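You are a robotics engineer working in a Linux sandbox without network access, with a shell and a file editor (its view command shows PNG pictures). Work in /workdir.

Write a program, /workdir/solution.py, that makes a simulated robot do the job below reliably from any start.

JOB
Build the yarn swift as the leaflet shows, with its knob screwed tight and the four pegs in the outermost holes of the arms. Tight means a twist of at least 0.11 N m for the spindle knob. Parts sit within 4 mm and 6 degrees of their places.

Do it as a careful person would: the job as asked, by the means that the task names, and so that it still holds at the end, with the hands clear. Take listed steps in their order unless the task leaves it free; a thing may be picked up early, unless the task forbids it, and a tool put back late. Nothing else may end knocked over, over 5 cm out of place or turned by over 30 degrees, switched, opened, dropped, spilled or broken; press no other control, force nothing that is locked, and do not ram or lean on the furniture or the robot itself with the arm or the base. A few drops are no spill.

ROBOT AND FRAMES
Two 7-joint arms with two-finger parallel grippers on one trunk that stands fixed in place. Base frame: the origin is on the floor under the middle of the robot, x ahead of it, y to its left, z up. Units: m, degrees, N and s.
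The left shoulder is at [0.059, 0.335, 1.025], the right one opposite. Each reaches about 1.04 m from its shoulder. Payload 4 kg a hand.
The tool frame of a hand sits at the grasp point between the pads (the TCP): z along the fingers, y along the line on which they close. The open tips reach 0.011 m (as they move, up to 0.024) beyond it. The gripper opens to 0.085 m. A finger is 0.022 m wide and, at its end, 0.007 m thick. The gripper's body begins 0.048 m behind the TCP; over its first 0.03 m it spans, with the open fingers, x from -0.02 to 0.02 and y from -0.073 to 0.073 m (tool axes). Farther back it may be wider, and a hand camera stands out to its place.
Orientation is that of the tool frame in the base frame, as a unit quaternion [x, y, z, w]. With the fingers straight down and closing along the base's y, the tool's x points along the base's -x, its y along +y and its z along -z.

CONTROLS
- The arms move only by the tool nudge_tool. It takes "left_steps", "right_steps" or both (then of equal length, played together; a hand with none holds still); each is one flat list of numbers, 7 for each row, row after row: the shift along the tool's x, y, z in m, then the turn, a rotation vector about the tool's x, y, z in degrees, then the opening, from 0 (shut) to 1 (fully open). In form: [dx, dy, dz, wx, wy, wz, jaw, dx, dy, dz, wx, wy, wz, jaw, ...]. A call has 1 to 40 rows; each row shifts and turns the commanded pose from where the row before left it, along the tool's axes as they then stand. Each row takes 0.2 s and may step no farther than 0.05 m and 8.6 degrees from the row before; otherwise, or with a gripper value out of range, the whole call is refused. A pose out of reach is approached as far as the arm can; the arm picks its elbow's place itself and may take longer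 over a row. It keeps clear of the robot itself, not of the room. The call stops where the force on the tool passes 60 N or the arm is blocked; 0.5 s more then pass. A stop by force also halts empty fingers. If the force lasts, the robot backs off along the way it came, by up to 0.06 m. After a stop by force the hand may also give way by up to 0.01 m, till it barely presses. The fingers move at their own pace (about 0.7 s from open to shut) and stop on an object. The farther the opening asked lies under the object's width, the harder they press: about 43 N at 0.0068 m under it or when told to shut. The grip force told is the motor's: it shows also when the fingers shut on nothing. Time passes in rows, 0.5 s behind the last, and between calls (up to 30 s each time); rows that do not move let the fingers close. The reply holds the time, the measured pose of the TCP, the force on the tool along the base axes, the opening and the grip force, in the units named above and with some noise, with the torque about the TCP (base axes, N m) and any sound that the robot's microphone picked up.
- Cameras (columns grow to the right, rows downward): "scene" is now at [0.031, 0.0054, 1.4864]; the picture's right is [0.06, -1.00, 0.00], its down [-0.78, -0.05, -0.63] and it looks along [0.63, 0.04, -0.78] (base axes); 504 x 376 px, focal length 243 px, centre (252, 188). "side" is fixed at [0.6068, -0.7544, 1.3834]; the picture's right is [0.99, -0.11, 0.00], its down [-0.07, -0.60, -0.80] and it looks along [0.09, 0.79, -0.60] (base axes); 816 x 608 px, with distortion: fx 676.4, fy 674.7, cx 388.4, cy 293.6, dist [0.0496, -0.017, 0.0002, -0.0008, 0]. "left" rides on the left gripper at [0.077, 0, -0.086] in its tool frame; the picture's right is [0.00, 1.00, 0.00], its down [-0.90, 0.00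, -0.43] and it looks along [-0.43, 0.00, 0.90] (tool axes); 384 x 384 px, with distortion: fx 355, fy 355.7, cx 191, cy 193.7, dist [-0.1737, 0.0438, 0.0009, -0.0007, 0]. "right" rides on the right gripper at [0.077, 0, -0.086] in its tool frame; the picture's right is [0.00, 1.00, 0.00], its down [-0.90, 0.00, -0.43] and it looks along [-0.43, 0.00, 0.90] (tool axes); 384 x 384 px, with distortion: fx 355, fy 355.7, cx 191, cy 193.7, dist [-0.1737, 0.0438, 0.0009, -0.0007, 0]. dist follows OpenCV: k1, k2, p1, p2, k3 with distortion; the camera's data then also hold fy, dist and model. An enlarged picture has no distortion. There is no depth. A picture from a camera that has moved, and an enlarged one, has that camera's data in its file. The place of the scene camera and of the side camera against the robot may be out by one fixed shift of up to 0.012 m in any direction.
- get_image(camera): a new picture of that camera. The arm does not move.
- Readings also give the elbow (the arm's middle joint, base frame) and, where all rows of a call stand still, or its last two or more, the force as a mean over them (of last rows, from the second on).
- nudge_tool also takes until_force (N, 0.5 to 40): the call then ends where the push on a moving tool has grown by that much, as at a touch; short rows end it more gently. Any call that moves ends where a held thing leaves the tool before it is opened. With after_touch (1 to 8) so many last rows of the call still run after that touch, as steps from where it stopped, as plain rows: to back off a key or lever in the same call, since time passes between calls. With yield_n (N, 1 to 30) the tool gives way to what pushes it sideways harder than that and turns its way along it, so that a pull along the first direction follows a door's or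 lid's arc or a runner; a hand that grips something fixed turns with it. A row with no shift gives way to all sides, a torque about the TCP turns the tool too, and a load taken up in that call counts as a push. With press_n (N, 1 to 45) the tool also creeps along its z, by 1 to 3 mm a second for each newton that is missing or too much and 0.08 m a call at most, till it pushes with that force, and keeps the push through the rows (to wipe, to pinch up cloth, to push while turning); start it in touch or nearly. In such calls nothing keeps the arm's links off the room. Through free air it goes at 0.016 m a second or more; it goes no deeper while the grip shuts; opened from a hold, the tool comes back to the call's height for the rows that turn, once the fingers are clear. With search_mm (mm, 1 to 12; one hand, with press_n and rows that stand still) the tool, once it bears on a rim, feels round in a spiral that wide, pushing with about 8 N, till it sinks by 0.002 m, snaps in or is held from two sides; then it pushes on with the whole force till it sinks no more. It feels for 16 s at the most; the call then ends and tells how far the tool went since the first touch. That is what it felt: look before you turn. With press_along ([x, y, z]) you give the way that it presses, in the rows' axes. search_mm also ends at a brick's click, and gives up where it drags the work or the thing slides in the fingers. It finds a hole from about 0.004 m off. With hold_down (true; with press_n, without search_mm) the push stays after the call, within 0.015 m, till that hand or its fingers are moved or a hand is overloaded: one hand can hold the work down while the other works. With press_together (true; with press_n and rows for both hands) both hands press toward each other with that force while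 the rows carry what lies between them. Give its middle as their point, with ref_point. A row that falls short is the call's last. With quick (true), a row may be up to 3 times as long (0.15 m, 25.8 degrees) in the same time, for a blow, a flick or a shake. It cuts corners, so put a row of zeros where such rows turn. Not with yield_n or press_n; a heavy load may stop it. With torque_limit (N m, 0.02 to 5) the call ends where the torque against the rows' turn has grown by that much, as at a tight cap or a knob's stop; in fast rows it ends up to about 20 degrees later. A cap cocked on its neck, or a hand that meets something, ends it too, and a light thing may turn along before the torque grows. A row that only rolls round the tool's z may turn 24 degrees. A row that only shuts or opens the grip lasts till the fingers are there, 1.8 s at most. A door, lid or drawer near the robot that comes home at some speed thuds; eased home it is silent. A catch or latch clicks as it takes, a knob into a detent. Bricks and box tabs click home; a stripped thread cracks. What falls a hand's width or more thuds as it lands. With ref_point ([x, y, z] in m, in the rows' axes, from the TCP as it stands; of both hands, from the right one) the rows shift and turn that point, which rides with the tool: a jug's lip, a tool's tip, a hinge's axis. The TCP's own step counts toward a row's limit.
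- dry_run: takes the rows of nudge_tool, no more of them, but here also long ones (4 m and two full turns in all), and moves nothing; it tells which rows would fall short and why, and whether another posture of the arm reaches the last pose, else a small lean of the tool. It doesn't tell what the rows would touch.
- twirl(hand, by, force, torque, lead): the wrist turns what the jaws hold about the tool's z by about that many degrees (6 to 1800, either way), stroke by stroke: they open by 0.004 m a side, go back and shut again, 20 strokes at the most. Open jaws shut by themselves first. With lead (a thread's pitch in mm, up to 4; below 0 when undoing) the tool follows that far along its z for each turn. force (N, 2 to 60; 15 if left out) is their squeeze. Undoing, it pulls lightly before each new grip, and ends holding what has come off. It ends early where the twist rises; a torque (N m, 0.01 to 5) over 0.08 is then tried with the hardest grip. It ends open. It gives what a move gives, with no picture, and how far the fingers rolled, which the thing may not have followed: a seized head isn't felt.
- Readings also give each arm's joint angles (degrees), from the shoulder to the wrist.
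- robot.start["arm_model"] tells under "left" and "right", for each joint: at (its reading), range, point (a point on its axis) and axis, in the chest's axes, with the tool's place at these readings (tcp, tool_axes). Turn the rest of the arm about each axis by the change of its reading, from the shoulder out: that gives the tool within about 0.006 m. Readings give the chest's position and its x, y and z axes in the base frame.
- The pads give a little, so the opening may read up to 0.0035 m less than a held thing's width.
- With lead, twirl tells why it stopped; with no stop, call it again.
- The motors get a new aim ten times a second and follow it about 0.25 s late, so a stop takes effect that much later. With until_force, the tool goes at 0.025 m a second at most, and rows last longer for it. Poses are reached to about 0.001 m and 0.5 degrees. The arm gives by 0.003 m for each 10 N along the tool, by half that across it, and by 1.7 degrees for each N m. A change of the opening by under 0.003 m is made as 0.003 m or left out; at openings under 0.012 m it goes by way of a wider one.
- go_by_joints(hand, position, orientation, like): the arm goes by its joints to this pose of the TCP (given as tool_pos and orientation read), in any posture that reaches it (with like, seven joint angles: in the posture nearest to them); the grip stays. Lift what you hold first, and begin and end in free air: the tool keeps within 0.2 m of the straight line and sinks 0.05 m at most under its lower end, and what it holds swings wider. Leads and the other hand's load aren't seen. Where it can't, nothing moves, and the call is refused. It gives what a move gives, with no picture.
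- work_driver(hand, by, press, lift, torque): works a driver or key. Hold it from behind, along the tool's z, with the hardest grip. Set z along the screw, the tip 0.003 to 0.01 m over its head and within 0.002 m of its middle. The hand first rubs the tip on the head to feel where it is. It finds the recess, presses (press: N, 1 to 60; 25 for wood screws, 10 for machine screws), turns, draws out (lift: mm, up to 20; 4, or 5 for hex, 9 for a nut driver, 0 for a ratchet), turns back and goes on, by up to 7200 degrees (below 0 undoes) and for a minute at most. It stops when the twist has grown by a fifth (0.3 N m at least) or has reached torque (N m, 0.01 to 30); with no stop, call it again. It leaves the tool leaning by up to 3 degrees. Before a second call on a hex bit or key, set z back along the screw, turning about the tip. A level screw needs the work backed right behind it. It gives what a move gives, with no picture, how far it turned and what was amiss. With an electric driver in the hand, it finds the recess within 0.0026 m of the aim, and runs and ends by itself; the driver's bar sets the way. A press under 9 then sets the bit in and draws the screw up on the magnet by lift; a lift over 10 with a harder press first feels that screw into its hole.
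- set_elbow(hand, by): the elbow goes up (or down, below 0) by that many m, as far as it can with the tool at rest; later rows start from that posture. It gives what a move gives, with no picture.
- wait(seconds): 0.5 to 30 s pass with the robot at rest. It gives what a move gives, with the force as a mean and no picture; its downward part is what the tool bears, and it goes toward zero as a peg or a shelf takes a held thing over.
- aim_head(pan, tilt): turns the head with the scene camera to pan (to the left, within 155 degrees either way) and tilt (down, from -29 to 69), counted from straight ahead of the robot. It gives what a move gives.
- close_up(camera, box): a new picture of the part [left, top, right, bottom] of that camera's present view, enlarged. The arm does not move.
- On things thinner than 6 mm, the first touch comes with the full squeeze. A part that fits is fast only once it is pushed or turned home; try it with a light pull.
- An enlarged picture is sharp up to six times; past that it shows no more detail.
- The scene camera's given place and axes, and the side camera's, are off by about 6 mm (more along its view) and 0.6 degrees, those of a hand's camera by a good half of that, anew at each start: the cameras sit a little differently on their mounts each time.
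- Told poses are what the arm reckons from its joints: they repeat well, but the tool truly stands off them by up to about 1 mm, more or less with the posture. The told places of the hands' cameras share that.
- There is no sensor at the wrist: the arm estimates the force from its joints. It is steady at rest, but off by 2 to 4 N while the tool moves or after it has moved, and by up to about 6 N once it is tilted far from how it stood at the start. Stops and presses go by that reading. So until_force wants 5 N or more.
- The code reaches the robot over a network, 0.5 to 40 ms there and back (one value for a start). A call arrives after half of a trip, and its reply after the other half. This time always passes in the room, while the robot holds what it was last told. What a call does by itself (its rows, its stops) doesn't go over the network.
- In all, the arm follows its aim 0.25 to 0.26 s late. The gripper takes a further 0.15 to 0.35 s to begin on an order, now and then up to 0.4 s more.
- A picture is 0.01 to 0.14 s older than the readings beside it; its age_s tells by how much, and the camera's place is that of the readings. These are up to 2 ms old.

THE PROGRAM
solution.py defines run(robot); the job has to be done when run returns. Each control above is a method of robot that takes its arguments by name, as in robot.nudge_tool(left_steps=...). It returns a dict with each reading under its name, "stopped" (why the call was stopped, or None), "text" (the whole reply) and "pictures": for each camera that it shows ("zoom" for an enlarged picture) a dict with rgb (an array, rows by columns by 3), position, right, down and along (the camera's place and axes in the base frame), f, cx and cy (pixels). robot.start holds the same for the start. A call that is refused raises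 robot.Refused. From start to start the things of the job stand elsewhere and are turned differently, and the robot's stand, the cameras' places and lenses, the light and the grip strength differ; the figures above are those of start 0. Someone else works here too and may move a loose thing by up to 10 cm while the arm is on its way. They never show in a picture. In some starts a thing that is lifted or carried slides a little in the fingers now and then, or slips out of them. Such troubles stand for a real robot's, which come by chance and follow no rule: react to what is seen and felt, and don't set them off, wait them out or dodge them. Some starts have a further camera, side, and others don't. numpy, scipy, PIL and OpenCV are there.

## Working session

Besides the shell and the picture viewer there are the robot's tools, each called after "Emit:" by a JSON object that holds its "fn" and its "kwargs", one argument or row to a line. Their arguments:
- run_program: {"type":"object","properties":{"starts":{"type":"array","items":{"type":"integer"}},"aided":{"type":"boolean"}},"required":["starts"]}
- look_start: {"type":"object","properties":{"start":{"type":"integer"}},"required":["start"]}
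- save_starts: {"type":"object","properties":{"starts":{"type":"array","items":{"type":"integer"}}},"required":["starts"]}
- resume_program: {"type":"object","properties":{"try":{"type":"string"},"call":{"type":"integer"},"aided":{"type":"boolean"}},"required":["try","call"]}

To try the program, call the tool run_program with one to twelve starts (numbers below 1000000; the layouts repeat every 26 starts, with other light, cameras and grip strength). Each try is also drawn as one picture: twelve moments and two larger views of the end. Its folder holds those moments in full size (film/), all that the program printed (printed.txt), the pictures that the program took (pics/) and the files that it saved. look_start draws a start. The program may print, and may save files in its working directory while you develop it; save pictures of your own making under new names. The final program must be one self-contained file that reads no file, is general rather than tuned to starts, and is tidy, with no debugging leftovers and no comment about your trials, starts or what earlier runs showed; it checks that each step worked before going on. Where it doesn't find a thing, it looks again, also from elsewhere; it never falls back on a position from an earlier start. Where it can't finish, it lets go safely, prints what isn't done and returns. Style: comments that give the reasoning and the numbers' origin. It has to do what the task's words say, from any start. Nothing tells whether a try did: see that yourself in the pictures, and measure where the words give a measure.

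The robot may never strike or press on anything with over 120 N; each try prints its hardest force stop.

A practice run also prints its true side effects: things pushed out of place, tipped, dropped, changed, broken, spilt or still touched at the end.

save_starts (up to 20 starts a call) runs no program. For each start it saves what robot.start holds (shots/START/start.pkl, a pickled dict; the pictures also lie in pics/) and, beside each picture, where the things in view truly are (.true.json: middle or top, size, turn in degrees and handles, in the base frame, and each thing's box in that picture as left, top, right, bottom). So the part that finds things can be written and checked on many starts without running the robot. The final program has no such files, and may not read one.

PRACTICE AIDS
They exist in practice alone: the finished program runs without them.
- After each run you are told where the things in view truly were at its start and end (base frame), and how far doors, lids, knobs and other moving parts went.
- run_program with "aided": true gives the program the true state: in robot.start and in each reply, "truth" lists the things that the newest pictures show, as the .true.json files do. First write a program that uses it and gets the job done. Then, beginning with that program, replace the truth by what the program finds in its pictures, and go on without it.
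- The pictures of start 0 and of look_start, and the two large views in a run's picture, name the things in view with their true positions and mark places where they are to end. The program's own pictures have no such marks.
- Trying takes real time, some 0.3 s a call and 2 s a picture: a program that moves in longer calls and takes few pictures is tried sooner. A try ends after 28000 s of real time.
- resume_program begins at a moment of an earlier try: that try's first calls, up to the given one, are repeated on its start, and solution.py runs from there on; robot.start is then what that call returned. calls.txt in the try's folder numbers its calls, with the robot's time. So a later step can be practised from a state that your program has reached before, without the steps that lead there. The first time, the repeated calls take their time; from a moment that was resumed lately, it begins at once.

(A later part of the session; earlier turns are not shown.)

```bash
cd /workdir && cat src/e_handler.py
```

```text
# --------------------------------------------------------------------------------- handling

def grips(kind, leans, aheads, toes, cost=0):
    """Tool poses in a part's frame, each with its cost, earlier entries preferred. They are given by the
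    lean of the fingers against the part's axis, how far its middle is ahead of the TCP, and how far the
    fingertips stay over its underside."""
    found = []
    for (i, lean), (j, ahead), (k, toe) in itertools.product(*map(enumerate, (leans, aheads, toes))):
        axes = tool_axes(0, lean)
        height = toe - kind.half[2] - lowest(Pose(0 * Z, axes), finger_boxes(kind.width)[::3])
        found.append((cost + 0.5 * i + 0.5 * j + 1.5 * k, Pose([-ahead, 0, height], axes)))
    return found


def grips_all_round(kind, depths):
    """The same from every side of a short turned part, with its middle so deep between the fingers.
    One that has rolled up against something has only its two ends free."""
    sides = [tool_axes(0, lean) for lean in range(-165, 181, 15)]
    ends = [turn(roll * X) @ tool_axes(0, 90) for roll in (90, -90) if kind is not WASHER]
    return [(3 + 1.5 * k, Pose((depth - reach(kind.width)) * axes[:, 2], axes))
            for axes in sides + ends for k, depth in enumerate(depths)]


# With a lean near 25 the camera looks straight down on the part's hole, and the spindle can rise
# in front of the gripper's body. Bars are held as near to their lap as the crossing bar allows,
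# since 0.5 N m turns them between the pads.
UPRIGHT_GRIPS = {FOOT: grips(FOOT, (25, 15, 33), (0.055,), (0.008,)),
                 CROSS: grips(CROSS, (22, 14), (0.043, 0.06), (0.004, 0.012)),
                 ARM: grips(ARM, (22, 14), (0.04, 0.055), (0.003, 0.008)),
                 SPACER: grips(SPACER, (30, 22, 38), (0.006,), (0.012,)),
                 WASHER: grips(WASHER, (30, 20, 12), (0.005,), (-0.003, 0.001)),
                 KNOB: grips(KNOB, (22, 30, 10, 40), (0.006,), (0.008,)),
                 PEG: grips(PEG, (22, 28, 34), (0.006,), (0.043,))}
# On a part that has fallen over, the hand leans by 50 degrees, which just keeps the wrist off the table.
RAISING_GRIPS = {SPACER: grips(SPACER, (-40,), (-0.012,), (0.004,), cost=3),
                 WASHER: grips(WASHER, (-25,), (-0.005,), (-0.003,), cost=3),
                 KNOB: grips(KNOB, (-40,), (-0.012,), (0.003,), cost=3),
                 PEG: grips(PEG, (-40,), (-0.0175,), (0.035, 0.02), cost=3)}
# Such a grip hides the spindle from the camera, so a part is first stood up; but a peg cannot stand.
GRIPS = {**UPRIGHT_GRIPS, PEG: UPRIGHT_GRIPS[PEG] + RAISING_GRIPS[PEG]}
# Grips that only serve to bring a part out into the open, or to lay it another way.
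MOVING_GRIPS = {FOOT: grips(FOOT, (20, 5), (0.09, -0.06), (0.008,), cost=3),
                CROSS: grips(CROSS, (20, 5), (0.0, -0.05, 0.1, -0.1), (0.004, 0.012), cost=3),
                ARM: grips(ARM, (20, 5), (0.0, -0.05, 0.11, -0.11, 0.145), (0.003, 0.008), cost=3),
                SPACER: grips_all_round(SPACER, (0.009, 0.004)),
                WASHER: grips_all_round(WASHER, (0.008, 0.002)) + grips(WASHER, (40,), (0.0,), (0.001,), cost=3),
                KNOB: grips_all_round(KNOB, (0.008, 0.004)),
                PEG: grips(PEG, (90, 70, 110, 125), (0.02,), (0.02, 0.045), cost=6)
                + grips(PEG, (-90, -70, -110, -125), (-0.02,), (0.02, 0.045), cost=6)}
ALL_GRIPS = {kind: UPRIGHT_GRIPS[kind] + RAISING_GRIPS.get(kind, []) + MOVING_GRIPS[kind] for kind in KIT}
# For turning a built-in arm, between the knob and the outermost peg.
STEERING_GRIPS = grips(ARM, (10, 22, 0), (0.08, -0.08, 0.095, -0.095), (0.003,))
# For sliding the swift by the end of a foot, between two arms.
SLIDING_GRIPS = grips(FOOT, (25, 35, 12), (0.115,), (0.006,))
# For turning the knob: the fingers upright, their tips 8 mm over its underside.
TWISTING_GRIPS = grips(KNOB, (0,), (0.0,), (0.008,))
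STUCK = 0.04    # a part as near as this to its seat has got stuck on its way there


def symmetries(part):
    """A part's pose in all turns about its own axis that the fingers can use, one with its y axis level."""
    axis, pose = part.pose.R[:, 2], part.pose
    if isinstance(part.kind, Round):
        tilt = np.degrees(np.arccos(axis[2].clip(-1, 1)))
        pose = Pose(pose.p, turn(bearing(axis + 1e-6 * X) * Z) @ turn(tilt * Y))
    step = 15 if isinstance(part.kind, Round) else 180
    return [pose * Pose(0 * Z, turn(angle * Z)) for angle in range(0, 360, step)]


def takings(part, choices, hands, things):
    """Those grips that a hand can reach and has room for, as (cost, hand, tool pose, opening). The wider
    the fingers can open and the more room they leave, the better."""
    near = things[norm(things - part.pose.p) < 0.3]
    floor = min(part.points[:, 2].min(), TABLE + BOARD)
    poses = [pose * Pose(0 * Z, turn(180 * part.flipped * X)) for pose in symmetries(part)]
    found = []
    for (cost, grip), pose, hand in itertools.product(choices, poses, hands):
        tool, girth = pose * grip, Part(part.kind, grip.inverse()).girth
        if hand.strain(tool) < np.inf and lowest(tool, gripper_boxes(girth)) > floor + 0.0005:
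            rooms = {opening: clearance(tool, gripper_boxes(girth, opening), near)
                     for opening in girth + np.array([0.02, 0.013, 0.007])}
            costs = [(3 * max(1 - room / 0.008, 0) + 0.6 * narrow, opening)
                     for narrow, (opening, room) in enumerate(rooms.items()) if room > 0.001]
            if costs:
                found.append((cost + hand.strain(tool) + min(costs)[0], hand, tool, min(costs)[1]))
    return found


def placings(held, seat):
    """The tool poses that put a held part on its seat."""
    pose = held.pose
    if isinstance(held.kind, Round):    # its other two axes are taken to be square to the tool's
        axis = pose.R[:, 2]
        ahead = unit(np.cross(Y if held.girth == held.kind.width else X, axis))
        pose = Pose(pose.p, np.column_stack([ahead, np.cross(axis, ahead), axis]))
    return [turned * pose.inverse() for turned in symmetries(Part(held.kind, seat))]


def best_placing(hand, held, seat, things):
    """The easiest of them that leaves the hand room to let go, if any. The last 4 mm a part may drop.
    On a peg, the fingers had better close along its seat's y axis, or they hide the arm from the camera."""
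    def cost(tool):
        return hand.strain(tool) + 1.5 * (held.kind is PEG) * abs(tool.R[:, 1] @ seat.R[:, 0])

    gripper = gripper_boxes(held.girth, held.girth + LET_GO)
    for tool in sorted(placings(held, seat), key=cost):
        over = tool.shifted(0.004 * Z)
        if cost(tool) < np.inf and lowest(over, gripper) > TABLE and clearance(over, gripper, things) > 0.0005:
            return tool
    return None


def approach(hand, seat):
    """The one of them that the hand is turned to."""
    return max(placings(hand.held, seat), key=lambda tool: np.trace(tool.R.T @ hand.aim.R))


class Handler:
    """Finds loose parts, picks them up and puts them down."""

    def __init__(self, robot):
        self.hands = [Hand(robot, 'left'), Hand(robot, 'right')]
        self.table = Table()
        self.remedies = [self.slide_away, self.drag]

    def get_ready(self):
        for hand in self.hands:
            hand.swing(Pose([0.62, hand.side * 0.3, TABLE + 0.26], tool_axes(0, 25)), ELBOW_UP)
        for hand in self.hands:
            for aside in (0, -0.15, 0.1):    # another background helps where the pads don't stand out
                hand.move(hand.home.shifted(aside * hand.side * Y))
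                if hand.calibrate():
                    break
        self.survey([(0.64, y) for y in (0.38, 0.12, -0.1, -0.36)])
        self.table.note_rack()

    def travel(self, hand, goal, goes=12):
        """Up, across and down again, 15 mm clear of everything but no higher: a part that slips out
        should not fall far. Where something is in the way down, the hand stays over it."""
        def clear(tool, margin):
            return (clearance(tool, gripper, things) > margin and lowest(tool, gripper) > TABLE + margin
                    and (not hand.held or clearance(tool * hand.held.pose, load, things) > margin))

        def level_way(height):
            a, b = (Pose([*pose.p[:2], height], pose.R) for pose in (hand.aim, goal))
            count = int(norm(a.p - b.p) / 0.02 + norm(turn_vector(a.R.T @ b.R)) / 8) + 2
            return [blend(a, b, share) for share in np.linspace(0, 1, count)]

        things = self.table.obstacles()
        gripper = gripper_boxes(hand.opening)
        if hand.held:
            kind = hand.held.kind
            load = np.array([[-kind.half - kind.tenon * Z, kind.half]])
        while not clear(goal, 0.008):
            goal = goal.shifted(0.005 * Z)
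        try:
            # What could roll off the table stays low for as long as the way is free.
            if hand.held and isinstance(kind, Round) and goal.p[2] > hand.aim.p[2] + 0.03:
                free = list(itertools.takewhile(lambda tool: clear(tool, 0.015), level_way(hand.aim.p[2])))
                if len(free) > 3:
                    hand.move(free[-2], step=0.02)
            for height in max(hand.aim.p[2], goal.p[2]) + np.arange(0, 0.2, 0.01):
                a, *_, b = way = level_way(height)
                if all(clear(tool, 0.015) for tool in way):
                    break
            if not hand.exact:
                hand.move(a)
                hand.swing(a, hand.joints)
            # A pause at each corner, as the arm follows 0.25 s late. Parts are carried at 0.1 m/s.
            hand.move(a, a, b, b, goal, step=0.02 if hand.held else 0.035)
        except FellShort:    # the arm works its way round a joint's end a little at a time
            if not goes:
                raise
            self.travel(hand, goal, goes - 1)
        # A steep lean can flip the wrist over, which leaves it little room to roll. High up, it is put right.
        if hand.joints[5] < 0 and not hand.held and hand.aim.p[2] > hand.home.p[2] - 0.005:
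            hand.swing(hand.aim, ELBOW_UP)

    def make_way(self, hand=None):
        """Gets the other hands out of this one's way."""
        for other in self.hands:
            if other is not hand and norm(other.aim.p - other.home.p) > 0.01:
                self.travel(other, other.home)

    def hand_for(self, spot):
        hand = self.hands[0] if spot[1] > MIDDLE[1] + 0.07 else self.hands[1]
        self.make_way(hand)
        return hand

    def overlook(self, spot):
        """Looks straight down on a spot from 0.4 m, which takes in 0.24 m all round."""
        hand = self.hand_for(spot)
        self.travel(hand, Pose([np.clip(spot[0] - 0.034, 0.55, 0.68), spot[1], TABLE + 0.29], hand.home.R))
        hand.grip(WIDEST)
        return hand, hand.look()

    def survey(self, spots, sought=None):
        for spot in spots:
            hand, view = self.overlook(spot)
            self.table.take_stock(view, hand.look, sought)
            hand.white = view.white

    def locate(self, kind, flipped, choice):
        """A loose part of the given kind, freshly seen from above. Near ones come first, so that the
        hand, which leans back, has nothing behind it."""
        def known(trust):
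            parts = sorted((part for part in self.table.loose if part.kind is kind and part.trust > trust
                            and part.flipped == flipped), key=lambda part: part.pose.p[0])
            return parts and parts[choice % len(parts)]

        for x, ys in ((0, ()), (0.66, (0.36, 0.12, -0.1, -0.33)), (0.58, (-0.5, -0.22, 0.02, 0.25, 0.52))):
            self.survey([(x, y) for y in ys], kind)
            if part := known(0.5) or known(0):
                # A bar's notch shows best from a little to its side.
                side = part.pose.R[:, 1] * np.sign((MIDDLE - 0.1 * X - part.pose.p) @ part.pose.R[:, 1])
                self.survey([part.pose.p + 0.09 * side * isinstance(kind, Bar)], kind)
            if part := known(0.5):
                return part
        if self.table.arms:    # it may have rolled under one
            self.turn_arms(45)
        raise Trouble('it is nowhere to be seen')

    def plan(self, part, seat, takings, things):
        """The best of the takings after which the part can be put on its seat: the hand, its poses for taking
        and for placing the part, and its opening."""
        near, options = things[norm(things - seat.p) < 0.3], []
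        for cost, hand, tool, opening in takings:
            if place := best_placing(hand, Part(part.kind, tool.inverse() * part.pose), seat, near):
                options.append((cost + hand.strain(place), hand, tool, place, opening))
        for _, hand, tool, place, opening in sorted(options, key=lambda option: option[0])[:30]:
            self.make_way(hand)
            if hand.can_reach(tool.shifted(0.08 * Z), tool, tool.shifted(0.08 * Z),
                              place.shifted(0.04 * Z), place):
                return hand, tool, place, opening
        return None

    def descend(self, hand, tool):
        """Lowers the empty fingers to a pose. What they meet counts as in the way from then on; if that
        is at the very end, as on the edge of a board, they may still get at the part."""
        if hand.feel(tool):
            return
        self.table.felt += [Part(UNSEEN, hand.pose * Pose([0, s * (hand.opening + UNSEEN.width) / 2,
                                                           reach(hand.opening)])) for s in (1, -1)]
        if hand.pose.p[2] - tool.p[2] > BOARD:
            raise Trouble('the fingers met something on their way down')
        hand.rise(0.001)

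    def straddle(self, part, seat, choices, things=None):
        """Brings open fingers round a part. Returns the hand, the part as last seen and the hand's pose at
        the seat, or None if no grip fits among the things.

        Someone may move the part while the hand is on its way. So it is looked at from the side, from
        just above, and once more between the open fingers, and has to be found in the same place.
        """
        def look():
            view = hand.look(part.points)
            view.screens = screens
            return view

        def look_again(*earlier):
            view = look()
            found = refit([view, *earlier], part, [0.003, 0.003, 0.005]) if earlier else part
            again = fit_part([view], found, [0.002, 0.002, 0.0005], 0.5)
            if again.trust < 0.5 or norm(again.pose.p - found.pose.p) > 0.003:
                raise Trouble('it is no longer where it was')
            return found.levelled()

        def above(by):
            """Straight over the grip, with the fingertips that far over the part."""
            return tool.shifted((part.points[:, 2].max() + by - lowest(tool, finger_boxes(0.03))) * Z)

        things = self.table.obstacles(but=[part]) if things is None else things
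        screens = [other for other in self.table.built if other.pose.p[2] > part.pose.p[2] + 0.005]
        if not (plan := self.plan(part, seat, takings(part, choices, self.hands, things), things)):
            return None
        hand, tool, *_ = plan
        side = unit(tool.R[:, 1] * (X + Y))
        self.travel(hand, above(0.04).shifted(0.04 * side * np.sign((hand.shoulder - tool.p) @ side)))
        first = look()
        self.travel(hand, above(0.02))
        found = look_again(first)
        if part in self.table.loose:
            part.pose = found.pose
        part = found
        if not (plan := self.plan(part, seat, takings(part, choices, [hand], things), things)):
            return None
        _, tool, place, opening = plan
        hand.grip(opening)
        self.travel(hand, above(0.02))
        self.descend(hand, tool)
        look_again()
        return hand, part, place

    def pick(self, part, seat, choices):
        """Takes a loose part and carries it over its seat. Returns the hand, or None if no grip fits."""
        if not (ready := self.straddle(part, seat, choices)):
            return None
        hand, found, place = ready
        held = hand.pose.inverse() * found.pose
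        held = Part(part.kind, held.shifted(-held.p[1] * Y))    # the pads will centre it
        hand.clamp(held.girth)
        hand.held = held
        self.table.loose.remove(part)
        if norm(part.pose.p - seat.p) < STUCK:
            hand.back_out()
        hand.rise(0.04)
        hand.check_hold()
        self.travel(hand, place.shifted(0.03 * Z))
        return hand

    def put_down(self, hand, seat):
        """Sets the part that a hand holds over its seat on the table, and lets go."""
        hand.check_hold(insist=False)
        tool = approach(hand, seat)
        hand.move(tool.shifted(0.015 * Z))
        hand.feel(tool.shifted(-0.001 * Z), step=0.003)
        part = Part(hand.held.kind, hand.pose * hand.held.pose).levelled()
        self.table.loose.append(part)
        hand.let_go(hand.held.girth)
        return part

    def free_seats(self, part):
        """Poses in the open, 60 mm apart, where a part can rest with room for the fingers. Near ones and
        the handier ways of lying come first."""
        kind, upright = part.kind, turn(180 * part.flipped * X)
        lying = [turn(yaw * Z) @ turn(-90 * Y) for yaw in (0, 45, -45, 90, -90)]    # the top toward the robot
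        rests = {PEG: [*lying, upright], KNOB: [upright, *lying, part.pose.R], SPACER: [upright, *lying],
                 WASHER: [upright, part.pose.R]}.get(kind, [upright, turn(90 * Z) @ upright])
        seats = []
        for rank, axes in enumerate(rests):
            body = kind.body @ axes.T
            corner = abs(body).max(0) * (X + Y) + [0.015, 0.015, 0]
            spots = self.table.free_spots(lattice(-corner, corner, 0.01), 0.1, but=[part])
            while len(spots):
                seats.append((norm(spots[0] - part.pose.p) + 0.04 * rank,
                              Pose(spots[0] - body[:, 2].min() * Z, axes)))
                spots = spots[norm(spots - spots[0]) > 0.06]
        return [seat for _, seat in sorted(seats, key=lambda option: option[0])]

    def stopover(self, part, seat):
        """A free seat that some grip can take a part to: best one from which it can go on to its own,
        else one from which it can be stood up, else one that at least has it out in the open."""
        kind, things = part.kind, self.table.obstacles(but=[part])
        if not (here := takings(part, ALL_GRIPS[kind], self.hands, things)):
            return None
        seats = self.free_seats(part)
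        for choices, aside in itertools.product((GRIPS[kind], RAISING_GRIPS.get(kind, [])), seats):
            moved = Part(kind, aside)
            if ((onward := takings(moved, choices, self.hands, things))
                    and self.plan(part, aside, here, things) and self.plan(moved, seat, onward, things)):
                return aside
        return next((aside for aside in sorted(seats, key=lambda aside: norm(aside.p - MIDDLE))
                     if norm(aside.p - part.pose.p) > 0.05 and self.plan(part, aside, here, things)), None)

    def fetch(self, part, seat):
        """Brings a part over its seat, by way of a free spot if no one grip will do."""
        kind = part.kind
        for _ in range(4):
            if hand := self.pick(part, seat, GRIPS[kind]):
                return hand
            if not (aside := self.stopover(part, seat)):
                self.make_room(part)
                raise Trouble('the fingers had no room to grip it')
            if hand := self.pick(part, aside, ALL_GRIPS[kind]):
                part = self.put_down(hand, aside)
        raise Trouble('it cannot be brought to its place')

    def turn_arms(self, angle):
        """Turns the swift's arms, which spin freely, by up to a right angle. Once there are pegs, it leads one
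        of those round, since a finger that meets an arm can jolt them out. The handle that passes nearest
        to the robot comes first."""
        table, hub = self.table, self.table.built[0].pose.p
        pegs = sorted((part for part in table.built if part.kind is PEG),
                      key=lambda peg: peg.pose.turned(turn(angle / 2 * Z), hub).p[0])
        for handle in pegs or sorted(table.arms, key=lambda arm: abs(wrap(arm.yaw + angle / 2, 180))):
            end = handle.pose.turned(turn(angle * Z), hub)
            ready = (self.straddle(handle, end, UPRIGHT_GRIPS[PEG], table.obstacles(but=table.built)) if pegs
                     else self.straddle(handle, handle.pose, STEERING_GRIPS))
            if ready:
                hand, found, place = ready
                hand.clamp(handle.kind.width)
                twist = turn_vector(place.R @ hand.aim.R.T)[2] if pegs else angle
                centre = hub if pegs else found.pose.p
                way = []
                for share in np.linspace(0, 1, int(abs(angle) / 1.5) + 2):
                    shift = found.pose.turned(turn(share * angle * Z), centre).p - found.pose.p
                    way.append(hand.aim.turned(turn(share * twist * Z), found.pose.p).shifted(shift))
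                table.move_swift(0 * Z, angle, LOWER_ARM)
                hand.move(*way)
                hand.let_go(handle.kind.width)
                return
        raise Trouble('the fingers have no room to turn the arms')

    def slide_swift(self, shift):
        """Slides the swift over the table by the end of a foot, with the arms standing between the feet."""
        table = self.table
        if table.arms and abs(skew := wrap(table.skew, 90)) > 10:
            self.turn_arms(-skew)
        passing = [table.obstacles(but=table.built) - share * shift for share in (0.5, 1)]
        for foot in table.feet:
            things = np.vstack([table.obstacles(but=[foot]), *passing])
            if ready := self.straddle(foot, foot.pose, SLIDING_GRIPS, things):
                hand = ready[0]
                hand.clamp(FOOT.width, FOOT.width - 0.002)    # the lightest grip
                table.move_swift(shift)
                hand.move(hand.aim.shifted(shift), step=0.004)
                hand.let_go(FOOT.width)
                return
        raise Trouble('the fingers have no room to slide the swift')

    def slide_away(self, part):
        """Slides the swift's feet away from a part that lies among them, if they can go anywhere."""
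        built = self.table.built
        if built and norm(part.pose.p - built[0].pose.p) < SWEEP + 0.06:
            if norm(shift := self.table.better_site(part)) > 0.01:
                self.slide_swift(shift)
                return True
        return False

    def drag(self, part):
        """Sets the shut fingertips on a part and draws it a little way into the open, if they can."""
        things, points, gripper = self.table.obstacles(but=[part]), part.points, gripper_boxes(0)
        spot = part.pose.outer(-0.04 * np.sign(part.pose.R[0, 0]) * X * isinstance(part.kind, Bar))
        spot[2] = points[norm((points - spot)[:, :2]) < 0.012, 2].max()
        edge = np.array([-0.011, 0, reach(0)])    # the lower edge of the leaning fingertips
        tools = [Pose(spot - axes @ edge, axes) for lean in (10, 25, 40)
                 for axes in (tool_axes(azimuth, lean) for azimuth in range(-90, 91, 15))]
        hand = self.hand_for(spot)
        tools = sorted((tool for tool in tools if hand.strain(tool) < np.inf), key=hand.strain)
        for shift, tool in itertools.product(self.table.ways_out(part), tools):
            if (all(clearance(tool.shifted(share * shift), gripper, things) > 0.003 for share in (0, 0.5, 1))
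                    and hand.can_reach(tool.shifted(0.08 * Z), tool, tool.shifted(shift))):
                hand.grip(0)
                self.travel(hand, tool.shifted(0.02 * Z))
                if not hand.feel(tool.shifted(-0.006 * Z)):
                    hand.press([hand.aim] * 4 + [hand.aim.shifted(shift)], press_n=5)
                    part.pose, self.table.felt = part.pose.shifted(shift), []
                hand.rise(0.04)
                return True
        return False

    def make_room(self, part):
        """Turns the swift's arms away from over a part; if they are away, moves it or the swift."""
        if arms := self.table.arms:
            way, gap = part.pose.p - arms[0].pose.p, 180 / len(arms)
            angle = wrap(bearing(way) + gap / 2 - arms[0].yaw, gap)
            if norm(way[:2]) < SWEEP + 0.06 and abs(angle) > 8:
                self.turn_arms(angle)
                return
        self.remedies.reverse()    # they take turns, in case one is of no use
        any(remedy(part) for remedy in self.remedies)

    def free_hands(self):
        """After trouble: what a hand still holds goes to a free spot, and the hands go up."""
        for hand in self.hands:
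            if hand.held:
                things = self.table.obstacles()
                for seat in self.free_seats(Part(hand.held.kind, hand.pose * hand.held.pose)):
                    place = best_placing(hand, hand.held, seat, things)
                    if place and hand.can_reach(hand.aim.shifted(0.08 * Z), place.shifted(0.08 * Z), place):
                        self.travel(hand, place.shifted(0.03 * Z))
                        self.put_down(hand, seat)
                        break
                else:
                    raise Trouble('there is no room to put it down')
            elif hand.jaw * WIDEST < hand.opening - 0.001:    # it is squeezing something
                hand.grip(hand.opening + LET_GO)
            if hand.aim.p[2] < TABLE + 0.2:
                self.travel(hand, Pose([*hand.aim.p[:2], TABLE + 0.2], hand.aim.R))
```

```bash
cd /workdir && cat src/f_builder.py; cat dev/dbg.py dev/drop.py dev/rnd.py dev/cfg.py
```

```text
# --------------------------------------------------------------------------------- building

# What goes on the spindle, as the leaflet shows it: the kind, whether its notch looks down, its turn
# against the spindle foot, and the height of its middle over the foot's middle. The knob's is that
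# at which its thread begins to take.
STACK = [(CROSS, True, 90, 0.0), (SPACER, False, 0, 0.027), (WASHER, False, 0, 0.045),
         (ARM, False, 45, 0.057), (ARM, True, 135, 0.057), (WASHER, False, 0, 0.069),
         (KNOB, False, 0, 0.092)]
KNOB_HOME = 0.084    # the knob's height once it bears on the washer
TWIST = 0.16    # N m: well over the 0.11 asked for, and well under the 0.3 that turns the feet on the table
OUTERMOST = 0.155    # from an arm's middle to its last hole
# Where to aim, round the measured place, till a part goes in. Its chamfers guide it from 1.2 mm off.
AIMS = sorted(lattice([-0.003, -0.003, 0], [0.003, 0.003, 0], 0.0015), key=norm)[:13]


class Builder(Handler):
    """Puts the parts together."""

    def sight_target(self, hand, seat, target, point):
        """Holds the part level over its seat, and measures the target (the spindle's tip, or an arm by
        the hole at the given point) from two sides. Returns the target and the views of the hold."""
        kind = hand.held.kind
        tool = approach(hand, Pose([*seat.p[:2], point[2] + kind.half[2] + kind.tenon + 0.018], seat.R))
        side = unit(tool.R[:, 1] * (X + Y))
        # A bar hides the target unless it is held aside, a turned part unless it is drawn back.
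        back, aside = (0, 0.036) if isinstance(kind, Bar) else (0.035, 0.022)
        views, holds = [], []
        for way in (1, -1):
            self.travel(hand, tool.shifted(way * aside * side - back * unit(tool.R[:, 2] * (X + Y))))
            views.append(hand.look(point, 0.012 if target.kind is Tip else 0.035))
            holds.append(hand.check_hold(*holds))
        found = fit_part(views, target, [0.003, 0.003, 0.001], [0.05, 0.5, 1], target.pose.R, point)
        if found.trust < 0.5:    # a brush of the fingers spins the arms by a few degrees
            found = fit_part(views, target, [0.004, 0.008, 0.001], [0.05, 0.5, 3], target.pose.R, point)
        if found.trust < 0.5:
            raise Trouble('the swift is no longer where it was')
        return found, holds

    def line_up(self, hand, seat, mouth):
        """Holds the part level, its nose 4 mm over the point mouth. Returns the hand's pose with the nose
        at that point. Under a notch, the hole starts halfway up."""
        held = hand.held
        nose = 0 * Z if seat.R[2, 2] < 0 else -(held.kind.half[2] + held.kind.tenon) * Z
        if isinstance(held.kind, Bar):
            axes = approach(hand, seat).R
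        else:
            axes = between((hand.pose * held.pose).R[:, 2], Z) @ hand.pose.R
        over = (0.004 + held.kind.half[2] * (seat.R[2, 2] < 0)) * Z
        hand.move(Pose(mouth + over - axes @ held.pose.outer(nose), axes))
        aim = Pose(mouth - hand.pose.R @ held.pose.outer(nose), hand.aim.R)    # as the hand has truly turned
        hand.move(aim.shifted(over))
        return aim

    def thread(self, hand, seat, tip):
        """Lowers the held part over the spindle's tip by 7 mm."""
        for offset in AIMS:
            aim = self.line_up(hand, seat, tip + offset)
            level = (aim * hand.held.pose).p[2]
            hand.feel(aim.shifted(-0.007 * Z), step=0.002)
            hand.check_hold(insist=False)
            if (hand.pose * hand.held.pose).p[2] < level - 0.003:
                return
            hand.back_out()
        raise Trouble('it does not go over the spindle')

    def sink(self, hand, height):
        """Lowers the held part till its middle is at the given height, and lets go. Half laps have only
        0.3 mm of play, less than the arm's steps: they catch at the corners and again halfway down."""
        def left():
            return (hand.pose * hand.held.pose).p[2] - height

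        hand.feel(Pose([*hand.aim.p[:2], hand.pose.p[2] - left()], hand.aim.R), step=0.003)
        for _ in range(5):
            hand.check_hold(insist=False)    # on its seat, a part hardly stands out from its like
            if left() < 0.0025:
                hand.let_go(hand.held.girth)
                return
            hand.search()
        hand.back_out()
        raise Trouble('it does not go down to its seat')

    def plug(self, hand, arm, mouth):
        """Lowers the held peg into an arm's hole, and lets go.

        Under a peg that misses, the arm rocks by up to 4 degrees with no force to speak of, and throws out
        its other pegs if it then snaps back. So the camera watches the arm while the peg goes down in stages.
        A peg that falls even the last 5 mm can bounce out: it is let go only once its shoulder bears.
        """
        def watch(earlier):
            for points in ([mouth, (mouth + arm.pose.p) / 2], None):
                found = fit_part([hand.look(points, 0.025)], earlier, [0.0007, 0.0007, 0.0003],
                                 [0.05, 2, 0.7], earlier.pose.R)
                if found.trust > 0.5:
                    break
            return found

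        def give(depth):
            """How far the hole gives way as the peg goes to a depth, to about 0.4 mm; infinite if unknown."""
            if hand.feel(aim.shifted(-depth * Z), step=0.002) and (now := watch(rest)).trust > 0.5:
                return rest.pose.outer(hole)[2] - now.pose.outer(hole)[2]
            return np.inf

        hole = arm.pose.inner(mouth)
        for offset in AIMS:
            aim = self.line_up(hand, Pose(mouth), mouth + offset)
            if (rest := watch(arm)).trust < 0.5:
                raise Trouble('the arm is not where it was')
            if all(give(depth) < 0.0025 for depth in (0.003, 0.007, 0.011)):
                for beyond in (0.0015, 0.0035, 0.0055):
                    if (rocked := give(PEG.tenon + beyond)) > 0.001:
                        break
                if 0.001 < rocked < np.inf:
                    hand.move(hand.aim.shifted((rocked - 0.0004) * Z), step=0.001)
                hand.let_go(PEG.width)
                return
            hand.back_out()
            hand.check_hold(insist=False)
        raise Trouble('it does not go into its hole')

    def inspect(self, part):
        """Measures a part of the swift from two sides, with the camera 0.19 m over the swift's top.
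        It may have stuck further up or askew. A fit where the part's colour is missing gets no trust."""
        hand = self.hand_for(part.pose.p)
        top = max(other.points[:, 2].max() for other in [part] + self.table.built[:1])
        for lean in (25, 33, 41, 49):    # straight down if the hand reaches that far
            axes = tool_axes(0, lean)
            place = Pose([*part.pose.p[:2], top] - axes @ hand.mount.outer(0.19 * Z), axes)
            if hand.strain(place.shifted(0.02 * X)) < np.inf:
                break
        views = []
        for way in (1, -1):
            self.travel(hand, place.shifted(way * 0.025 * Y))
            views.append(hand.look(part.points))
        found = refit(views, part)
        whole = hand.look()
        whole.white = hand.white
        if found.trust < 0.6:
            stuck = [refit(views, Part(part.kind, part.pose.shifted(0.012 * Z)), [0.003, 0.003, 0.01])]
            if isinstance(part.kind, Round):
                base = part.pose.outer(-part.kind.half[2] * Z)
                for way in spokes(8):
                    askew = Part(part.kind, part.pose.turned(turn(16 * way), base).shifted(0.005 * Z))
                    stuck.append(fit_part(views + [whole], askew, [0.003, 0.003, 0.004], 5, pivot=base))
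            best = max(stuck, key=lambda other: other.trust)
            found = best if best.trust > found.trust + 0.15 else found
        found.trust *= whole.coloured(found) > 0.4
        return found

    def confirm(self, kind, seat):
        """Whether a part of this kind is on the seat. If it is there but not home, it counts as loose.

        A part that is level and at its height has to be on the spindle or in its hole, which fix its
        place to a millimetre. If it is seen up to 10 mm aside, it is the swift that has slid or spun.
        """
        table, expected = self.table, Part(kind, seat)
        table.fixtures.append(expected)
        try:
            found = self.inspect(expected)
        finally:
            table.fixtures.remove(expected)
        if found.trust < 0.45:
            return False
        table.loose = [other for other in table.loose if norm((other.pose.p - found.pose.p)[:2]) > 0.02]
        off = found.pose.p - seat.p
        if norm(off[:2]) > 0.01 or abs(off[2]) > 0.004 or found.tilt > (12 if kind is WASHER else 6):
            table.loose.append(found.levelled())
            return False
        table.built.append(expected)
        if kind is PEG:
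            table.spin_arms(seat.p, found.pose.p)
        else:
            angle = wrap(found.yaw - expected.yaw, 180) if isinstance(kind, Bar) else 0
            table.move_swift(off * (X + Y), angle, LOWER_ARM if kind is ARM else 0)
        return True

    def install(self, kind, seat, put, attempt):
        """Fetches a part, has put(hand) take it to the pose that seat() gives, and checks it there."""
        if attempt and self.confirm(kind, seat()):    # even a part that slipped out may have found its place
            return
        stuck = [part for part in self.table.loose
                 if part.kind is kind and part.trust > 0.45 and norm(part.pose.p - seat().p) < STUCK]
        part = stuck[0] if stuck else self.locate(kind, seat().R[2, 2] < 0, attempt // 2)
        put(self.fetch(part, seat()))
        if not self.confirm(kind, seat()):
            raise Trouble('it is not on its seat')

    def follow_swift(self):
        """Finds the swift anew from above, in case it has been pushed or its arms have spun."""
        def merit(angle):
            """How well the colours bear out a spin. Of two that look alike, the smaller is the likelier."""
            spun = [Part(part.kind, part.pose.turned(turn(angle * Z), foot.pose.p))
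                    for part in table.built if part.kind in (ARM, PEG)]
            return sum(map(view.coloured, spun)) - abs(angle) / 300

        table = self.table
        if not table.built:
            return
        foot = table.built[0]
        _, view = self.overlook(foot.pose.p)
        bars = patches(view, FOOT.colour, TABLE + np.array([0.25, 1]) * FOOT.height,
                       FOOT.length, FOOT.width, range(0, 180, 2))
        for centre, yaw in sorted(bars, key=lambda bar: norm(bar[0] - foot.pose.p))[:1]:    # the nearest
            guess = Pose(centre + foot.pose.p[2] * Z, turn((foot.yaw + wrap(yaw - foot.yaw, 90)) * Z))
            if norm(guess.p - foot.pose.p) < 0.11:
                found = refit([view], Part(FOOT, guess), 0.005)
                table.move_swift((found.pose.p - foot.pose.p) * (X + Y), wrap(found.yaw - foot.yaw, 90))
        if arms := table.arms:
            table.move_swift(0 * Z, max(range(-180, 180, 3), key=merit), LOWER_ARM)
            table.move_swift(0 * Z, wrap(refit([view], arms[-1]).yaw - arms[-1].yaw, 90), LOWER_ARM)

    def set_foot(self, attempt):
        """Moves the spindle foot to where the whole swift has room, lying across the robot's front."""
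        foot = self.locate(FOOT, False, attempt)
        bar = lattice([-0.135, -0.025, 0], [0.135, 0.025, 0], 0.01)
        spots = self.table.free_spots(np.vstack([bar, bar[:, [1, 0, 2]]]), SWEEP, but=[foot])
        if not len(spots):
            raise Trouble('there is no room on the table')
        seat = Pose(spots[0] + FOOT.half[2] * Z, turn(90 * Z))
        self.put_down(self.fetch(foot, seat), seat)
        if not self.confirm(FOOT, seat):
            raise Trouble('it is not where it was put')

    def stack(self, kind, flipped, angle, height, attempt):
        """Puts one part on the spindle."""
        foot, last = self.table.built[0], self.table.built[-1]

        def seat():
            # A bar with its notch down has to lie square to the bar before it, however that one lies.
            yaw = last.yaw + 90 if flipped else foot.yaw + angle
            return Pose(foot.pose.p + height * Z, turn(yaw * Z) @ turn(180 * flipped * X))

        def put(hand):
            expected = foot.pose.p + SPINDLE * Z
            tip, views = self.sight_target(hand, seat(), Part(Tip, Pose(expected)), expected)
            self.table.move_swift((tip.pose.p - expected) * (X + Y))
            if flipped:
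                self.table.move_swift(0 * Z, wrap(refit(views, last, 0.001).yaw - last.yaw, 180), -1)
            self.thread(hand, seat(), foot.pose.p + SPINDLE * Z)
            # The fingertips stand out 3 mm under a washer, so that slides the last of the way.
            self.sink(hand, seat().p[2] + (0.004 if kind is WASHER else 0.0005))

        self.install(kind, seat, put, attempt)

    def tighten(self, _):
        """Turns the knob down its 1.25 mm thread, a good six turns, until it is tight."""
        foot, knob = self.table.built[0], self.table.built[TOP]
        knob.pose = Pose(self.inspect(knob).pose.p)
        if not (ready := self.straddle(knob, knob.pose, TWISTING_GRIPS)):
            self.slide_swift(self.table.better_site())
            raise Trouble('it was out of reach')
        hand = ready[0]
        hand.clamp(KNOB.width)
        for _ in range(5):
            hand.twirl(by=900, force=15, torque=TWIST, lead=1.25)
            if hand.stopped:
                break
        tight = 'torque asked for' in (hand.stopped or '')
        hand.let_go(KNOB.width)
        knob.pose = Pose(foot.pose.p + KNOB_HOME * Z)
        found = self.inspect(knob)
        if not tight or found.trust < 0.45 or abs(found.pose.p[2] - knob.pose.p[2]) > 0.003:
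            raise Trouble('it is not yet tight')

    def square_arms(self):
        """Turns the arms back to where the leaflet shows them, halfway between the feet."""
        for _ in range(4):
            self.follow_swift()
            if abs(self.table.skew) < 2.5:
                return
            self.turn_arms(-self.table.skew)
        raise Trouble('the arms are not halfway between the feet')

    def holes(self):
        return itertools.product(self.table.arms, (1, -1))

    def way_round(self, arm, end):
        """How far the arms have to turn to bring a hole to the far corner on the side of the pegs' rack.
        There a peg is carried only a short way, and neither over the swift nor near the table's edge."""
        foot = self.table.built[0]
        side = 1 if any(rack.pose.p[1] > foot.pose.p[1] for rack in self.table.fixtures) else -1
        angle = wrap(foot.yaw, 90) + 45 * side - bearing(peg_seat(arm, end).p - foot.pose.p)
        return wrap(angle + 135 * side, 360) - 135 * side    # filled holes go off along the far side

    def set_peg(self, arm, end, attempt):
        """Puts a peg into the outermost hole at one end of an arm."""
        def put(hand):
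            mouth = peg_seat(arm, end).p - PEG.half[2] * Z
            found, _ = self.sight_target(hand, Pose(mouth), arm, mouth)
            hole = found.pose.outer(arm.pose.inner(mouth))
            self.table.spin_arms(mouth, hole)
            self.plug(hand, found, hole)

        if not attempt:    # after trouble, the arms stay as they suit the search for the peg
            for _ in range(4):
                if abs(angle := self.way_round(arm, end)) > 10:
                    self.turn_arms(np.clip(angle, -95, 95))
                    self.follow_swift()
        self.install(PEG, lambda: peg_seat(arm, end), put, attempt)

    def empty_holes(self, _):
        """Squares the arms and looks at every peg that has been put in. Returns the holes that lack one."""
        self.square_arms()
        empty = []
        for hole in self.holes():
            seat = peg_seat(*hole)
            others = [part for part in self.table.built if norm(part.pose.p - seat.p) > 0.02]
            filled, self.table.built = len(others) < len(self.table.built), others
            if not (filled and self.confirm(PEG, seat)):
                empty.append(hole)
        return empty

    def persist(self, name, step):
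        """Tries a step till it works. After trouble, it first looks where that happened, and at the swift."""
        self.table.felt = []
        for attempt in range(12):
            try:
                if attempt:
                    spots = [hand.pose.p for hand in self.hands if hand.pose.p[2] < TABLE + 0.25]
                    self.free_hands()
                    self.survey(spots)
                    self.follow_swift()
                return step(attempt)
            except Trouble as trouble:
                print(f'{name}: {trouble}')
        raise Trouble(name)

    def set_pegs(self):
        for _ in range(4):
            if not (empty := self.persist('last look', self.empty_holes)):
                return
            while empty:
                empty.remove(hole := min(empty, key=lambda hole: abs(self.way_round(*hole))))
                self.persist('peg', functools.partial(self.set_peg, *hole))
        raise Trouble('pegs')

    def build(self):
        self.persist('first look', lambda _: self.get_ready())
        self.persist(FOOT.name, self.set_foot)
        for layer in STACK:
            self.persist(layer[0].name, functools.partial(self.stack, *layer))
        self.persist('tightening', self.tighten)
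        self.set_pegs()


def peg_seat(arm, end):
    """Where a peg belongs, with its y axis along the arm."""
    middle = arm.pose.outer(end * OUTERMOST * X) + (ARM.half[2] + PEG.half[2]) * Z
    return Pose(middle, turn((arm.yaw + 90) * Z))


def run(robot):
    builder = Builder(robot)
    try:
        builder.build()
        print('The swift is built.')
    except Trouble as step:
        missing = [f'{count} x {kind.name}' for kind in KIT if (count := builder.table.wanted(kind))]
        print(f'Gave up at: {step}. Not built in: {", ".join(missing) or "nothing"}.')
    for _ in range(3):
        try:
            builder.free_hands()
            builder.make_way()
            return
        except Trouble as trouble:
            print(f'leaving: {trouble}')


# ---- development only
import pickle as _pk, time as _time, traceback as _tb, os as _os
np.set_printoptions(precision=2,suppress=True,linewidth=170)
REPLAY=None; UPTO=0; STOP_AT_TROUBLE=False
class Logger:
    def __init__(s,robot,old=None,upto=0):
        s.robot=robot; s.Refused=getattr(robot,'Refused',ValueError); s.old=old; s.upto=upto
        s.start=old[0][2] if old else robot.start; s.log=[('start',{},s.start)]; s.truth=[]; s.clock=0; s.last=s.start
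    def __getattr__(s,name):
        def call(**kw):
            n=len(s.log)
            if s.old and n<=s.upto:
                if n>=len(s.old): raise SystemExit('log ended')
                if s.old[n][0]!=name:
                    if name=='dry_run': return {'text':'every row is in reach'}
                    while s.old[n][0]=='dry_run': s.log.append(s.old[n]); n+=1
                    if s.old[n][0]!=name: raise SystemExit(f'replay differs at {n}: {name} for {s.old[n][0]}')
                packed=s.old[n][2]; r=dict(packed)
                if r.get('pictures'): r['pictures']={k:dict(v,rgb=cv2.imdecode(v['rgb'],1)) for k,v in r['pictures'].items()}
            else:
                r=getattr(s.robot,name)(**kw); packed=dict(r)
                if r.get('pictures'): packed['pictures']={k:dict(v,rgb=cv2.imencode('.png',v['rgb'])[1]) for k,v in r['pictures'].items()}
            s.log.append((name,kw,packed)); s.clock=r.get('clock',s.clock)
            if 'left_force' in r: s.last=r
            if r.get('pictures') and 'truth' in r: t=r['truth']; s.truth=t['things'] if isinstance(t,dict) else t
            if r.get('stopped'): say('   stop:',r['stopped'][:70])
            if name=='dry_run' and 'every row' not in r['text']: say('   dry:',r['text'][:110])
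            for k in r:
                if 'sound' in k or 'heard' in k: say('   SOUND',r[k]); _print(f'[{len(s.log)-1}] sound',r[k])
            return r
        return call
LG=None; DETAIL=[]
def say(*a):
    t=' '.join(str(x) for x in a); DETAIL.append(f'[{len(LG.log)-1} {LG.clock:.0f}s] {t}')
    if ECHO: _print(DETAIL[-1])
ECHO=False; _print=print
def print(*a):
    say('##',*a)
    if not ECHO: _print(f'[{len(LG.log)-1}]',*a)
_NAMES={FOOT:'spindle foot',CROSS:'cross foot',ARM:'swift arm',SPACER:'spindle spacer',WASHER:'nylon washer',KNOB:'spindle knob',PEG:'yarn peg',Tip:'spindle foot'}
def versus(part,pose=None):
    pose=pose or part.pose; k=part.kind; ts=[t for t in LG.truth if t['name']==_NAMES[k]]; o=f"{getattr(k,'name','tip')} {np.round(pose.p*1000,1)} tilt {Part(k,pose).tilt:.1f} q {part.trust:.2f}"
    if isinstance(k,Bar): o+=f' yaw {Part(k,pose).yaw:.1f}'
    if ts:
        off=Z*{FOOT:-.037,PEG:.00725,Tip:.049}.get(k,0); t=min(ts,key=lambda t:norm(t['centre']+off-pose.p))
        o+=f" | err {np.round((pose.p-t['centre']-off)*1000,1)} tilt {t['tilt']}"+(f" yaw {t['yaw']}" if isinstance(k,Bar) else '')
    return o
def after(cls,name,fn):
    f=getattr(cls,name)
    def g(*a,**k):
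        r=f(*a,**k); fn(r,*a,**k); return r
    setattr(cls,name,g)
after(Hand,'check_hold',lambda r,h,*e,**k:say('  hold',versus(h.held,h.pose*h.held.pose),'in hand',h.held.pose.p*1000))
after(Hand,'feel',lambda r,h,g,**k:say('  feel',r,(h.pose.p-g.p.round(3))*1000,'F',LG.last[h.name+'_force']))
after(Hand,'calibrate',lambda r,h:say('  mount',r,(h.mount.p-CAMERA.p)*1000))
after(Hand,'twirl',lambda r,h,**k:say('  twirl',LG.last.get('fingers rolled'),h.pose.p*1000,h.opening))
after(Builder,'inspect',lambda r,*a:say('  inspect',versus(r)))
after(Builder,'sight_target',lambda r,*a:say('  target',versus(r[0])))
after(Builder,'plan',lambda r,b,p,*a:(r or p.trust<1 and not a[1]) and say('  plan',versus(p),r and (r[0].name,round(float(bearing(np.cross(Z,r[1].R[:,1])))),round(float(np.degrees(np.arcsin(r[1].R[2,0])))),round(r[3],3),'->',round(float(bearing(np.cross(Z,r[2].R[:,1])))),round(float(np.degrees(np.arcsin(r[2].R[2,0])))))))
after(Builder,'put_down',lambda r,*a,**k:say('  put down',versus(r)))
after(Builder,'confirm',lambda r,b,k,s:say('== confirm',k.name,r))
after(Hand,'search',lambda r,h:say('  search',LG.last.get('the '+h.name+' tool went since the first touch')))
after(Builder,'follow_swift',lambda r,b:say('  swift',*[versus(p) for p in b.table.built if p.kind in(FOOT,ARM) and not p.flipped]))
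after(Table,'take_stock',lambda r,b,*s:say('  stock',' '.join(f"{p.kind.name[:3]}{'v'*int(p.flipped)}{p.pose.p[0]*1000:.0f},{p.pose.p[1]*1000:.0f}"+(f"/{p.tilt:.0f}" if p.tilt>1 else '')+(f"({p.trust:.2f})" if p.trust<.75 else '') for p in b.loose)))
_run=run
def run(robot):
    global LG
    LG=Logger(robot,_pk.load(open(REPLAY,'rb')) if REPLAY else None,UPTO)
    try: _run(LG)
    except Exception: _print(_tb.format_exc()[-400:])
    finally:
        if robot is not None:
            _pk.dump(LG.log,open('log.pkl','wb')); open('detail.txt','w').write('\n'.join(DETAIL)+'\n')
        _print('calls',len(LG.log),'clock',LG.clock,'cpu %.0f'%_time.process_time())
# snapshots of the state at each step, for resuming
_KINDS={k.name:k for k in (*KIT,RACK,UNSEEN)}; STATES=[]; RESUME=None
def _freeze(b):
    f=lambda ps:[(p.kind.name,p.pose.p,p.pose.R,p.trust) for p in ps]
    return dict(lists={n:f(getattr(b.table,n)) for n in('loose','built','fixtures')},bare=b.table.bare.copy(),hands=[(h.mount.p,h.mount.R,h.white,h.jaw) for h in b.hands])
_persist=Builder.persist; _count=[0]
def persist(b,name,step):
    k=_count[0]; _count[0]+=1
    if RESUME:
        run_,first=RESUME[:2]
        if k==0:
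            st=_pk.load(open(f'/workdir/runs/{run_}/states.pkl','rb'))[RESUME[-1]][2]; b._st=st
            for h,(p,R,w,j) in zip(b.hands,st['hands']): h.mount,h.white,h.jaw=Pose(p,R),w,j
            for n,ps in st['lists'].items(): setattr(b.table,n,[Part(_KINDS[k_],Pose(p,R),t) for k_,p,R,t in ps])
            b.table.bare=st['bare']
        if k<first: return None
    c=len(LG.log)-1
    while LG.log[c][0] in('close_up','dry_run'): c-=1
    STATES.append((name,c,_freeze(b))); say('>>>> step',k,name,'resume at',c)
    if LG.robot is not None: _pk.dump(STATES,open('states.pkl','wb'))
    return _persist(b,name,step)
Builder.persist=persist
_Linit=Logger.__init__
def _init(s,robot,old=None,upto=0):
    _Linit(s,robot,old,upto)
    if RESUME and not old:
        st=dict(_pk.load(open(f'/workdir/runs/{RESUME[0]}/log.pkl','rb'))[0][2]); st.update({k:v for k,v in robot.start.items() if k!='pictures'})
        s.start=s.last=st; s.log=[('start',{},st)]
Logger.__init__=_init
after(Builder,'turn_arms',lambda r,b,a:say('  turned arms',round(a,1)))
_fp=fit_part
def fit_part(views,part,shift,tilt,*a,**k):
    r=_fp(views,part,shift,tilt,*a,**k)
    if part.kind is ARM and np.ndim(tilt) and list(tilt)==[0.05,2,0.7]: say('  rocked %.1f mm q %.2f'%(155*(r.pose.R[2,0]-part.pose.R[2,0]),r.trust))
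    return r

def _lined(r,b,h,seat,mouth):
    k=h.held.kind
    if k is PEG:
        h.look(mouth); ts=[t for t in LG.truth if t['name']=='yarn peg']; ar=[t for t in LG.truth if t['name']=='swift arm']
        if ts and ar:
            t=min(ts,key=lambda t:norm(t['centre']-(h.pose*h.held.pose).p))
            holes=[np.array(a['centre'])+.155*heading(a['yaw']+q) for a in ar for q in(0,90,180,270)]
            ho=min(holes,key=lambda q:norm(q-mouth)); say('  lined: true peg - hole',(t['centre']-ho-.054*Z)*1000,'tilt',t['tilt'],'| mouth err',(mouth-ho-.009*Z)*1000)
after(Builder,'line_up',_lined)
after(Builder,'slide_swift',lambda r,b,a:say('  slid swift',a*1000))
_lg=Hand.let_go
def let_go(h,w):
    if h.held and h.held.kind is PEG:
        h.look(h.pose.p); ts=[t for t in LG.truth if t['name']=='yarn peg']
        if ts: t=min(ts,key=lambda t:norm(t['centre']-h.pose.p)); say('  release at',t['centre'],t['tilt'])
    return _lg(h,w)
Hand.let_go=let_go
after(Builder,'drag',lambda r,b,p:say('  drag',r,versus(p)))
after(Hand,'press',lambda r,h,w,**k:say('  pressed',h.pose.p*1000,LG.last[h.name+'_force']))
# development only: drops parts on purpose while they are carried
DROP={}; SEED=0; LAST_STEP=99; _rng=None; _armed=[None]
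_pick=Builder.pick
def pick(b,part,seat,choices):
    global _rng
    _rng=_rng or np.random.default_rng(SEED)
    plan=DROP.get(part.kind.name,[])
    _armed[0]=plan[0] if plan else None
    try: return _pick(b,part,seat,choices)
    finally: _armed[0]=None
Builder.pick=pick
_goal=[None]; _travel=Builder.travel
def travel(b,h,goal,*a):
    if h.held and _armed[0] is not None and _goal[0] is None:
        share=DROP[h.held.kind.name].pop(0)
        if share>0: _goal[0]=(goal.p,(1-share)*norm((goal.p-h.aim.p)[:2]))
        else: _armed[0]=None
    return _travel(b,h,goal,*a)
Builder.travel=travel
_move=Hand.move
def move(h,*way,step=0.035,**o):
    if h.held and _goal[0] is not None:
        rows=h.rows(way,step,7); ks=[i for i,(r,a) in enumerate(rows) if norm((a.p-_goal[0][0])[:2])<_goal[0][1]]
        if ks:
            k=ks[0]; _goal[0]=None; _armed[0]=None
            rows=[(r[:6]+[0.0 if i<k else (h.held.girth+.008)/WIDEST],a) for i,(r,a) in enumerate(rows[:k+3])]
            for f in range(0,len(rows),40): h.call('nudge_tool',**h.steps(rows[f:f+40]))
            print('DROPPED at',rows[min(k,len(rows)-1)][1].p); h.exact=False
            h.read(h.call('nudge_tool',**h.steps([([0]*7,None)])))
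            return
    return _move(h,*way,step=step,**o)
Hand.move=move
_stack=Builder.stack
def stack(b,kind,*a):
    how=DROP.pop('lay '+kind.name,None)
    if how:
        tilt,yaw=(180,0) if how[0]<0 else (90,360*how[0]); R=turn(yaw*Z)@turn(tilt*Y)
        part=b.locate(kind,False,0); keep=GRIPS[kind]; GRIPS[kind]=ALL_GRIPS[kind]
        try:
            seat=Pose(b.free_seats(part)[0].p*(X+Y)+(TABLE-(kind.body@R.T)[:,2].min())*Z,R)
            laid=b.put_down(b.fetch(part,seat),seat); b.table.loose.remove(laid); print('LAID',kind.name,seat.p,tilt,yaw)
        finally: GRIPS[kind]=keep
        raise Trouble('laid')
    return _stack(b,kind,*a)
Builder.stack=stack
_persist2=Builder.persist
def persist(b,name,step):
    if _count[0]>LAST_STEP: raise Trouble('end of test')
    return _persist2(b,name,step)
Builder.persist=persist
_fetch=Builder.fetch
def fetch(b,part,seat):
    if part.pose.R[2,2]<.99 and isinstance(part.kind,Round): print('  fetch',versus(part),'yaw %.0f'%bearing(part.pose.R[:,2]))
    return _fetch(b,part,seat)
Builder.fetch=fetch
# development only: which parts are dropped, by start
_run3=run
def run(robot):
    global DROP,SEED
    SEED=int(abs(robot.start['right_tool_pos'][0]*1e4+robot.start['left_tool_pos'][1]*1e5))%100000; g=np.random.default_rng(SEED)
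    DROP={k:[float(g.uniform(.05,.95)) if x>0 else x for x in v] for k,v in PLANS[SEED%len(PLANS)].items()}
    _print('drops',{k:np.round(v,2).tolist() for k,v in DROP.items()}); _run3(robot)
LAST_STEP=8
PLANS=[{'spacer':[1],'washer':[0,1],'lay knob':[-1]},{'lay spacer':[1],'washer':[1],'knob':[1]},{'spacer':[1],'washer':[1],'lay knob':[1]}]
```

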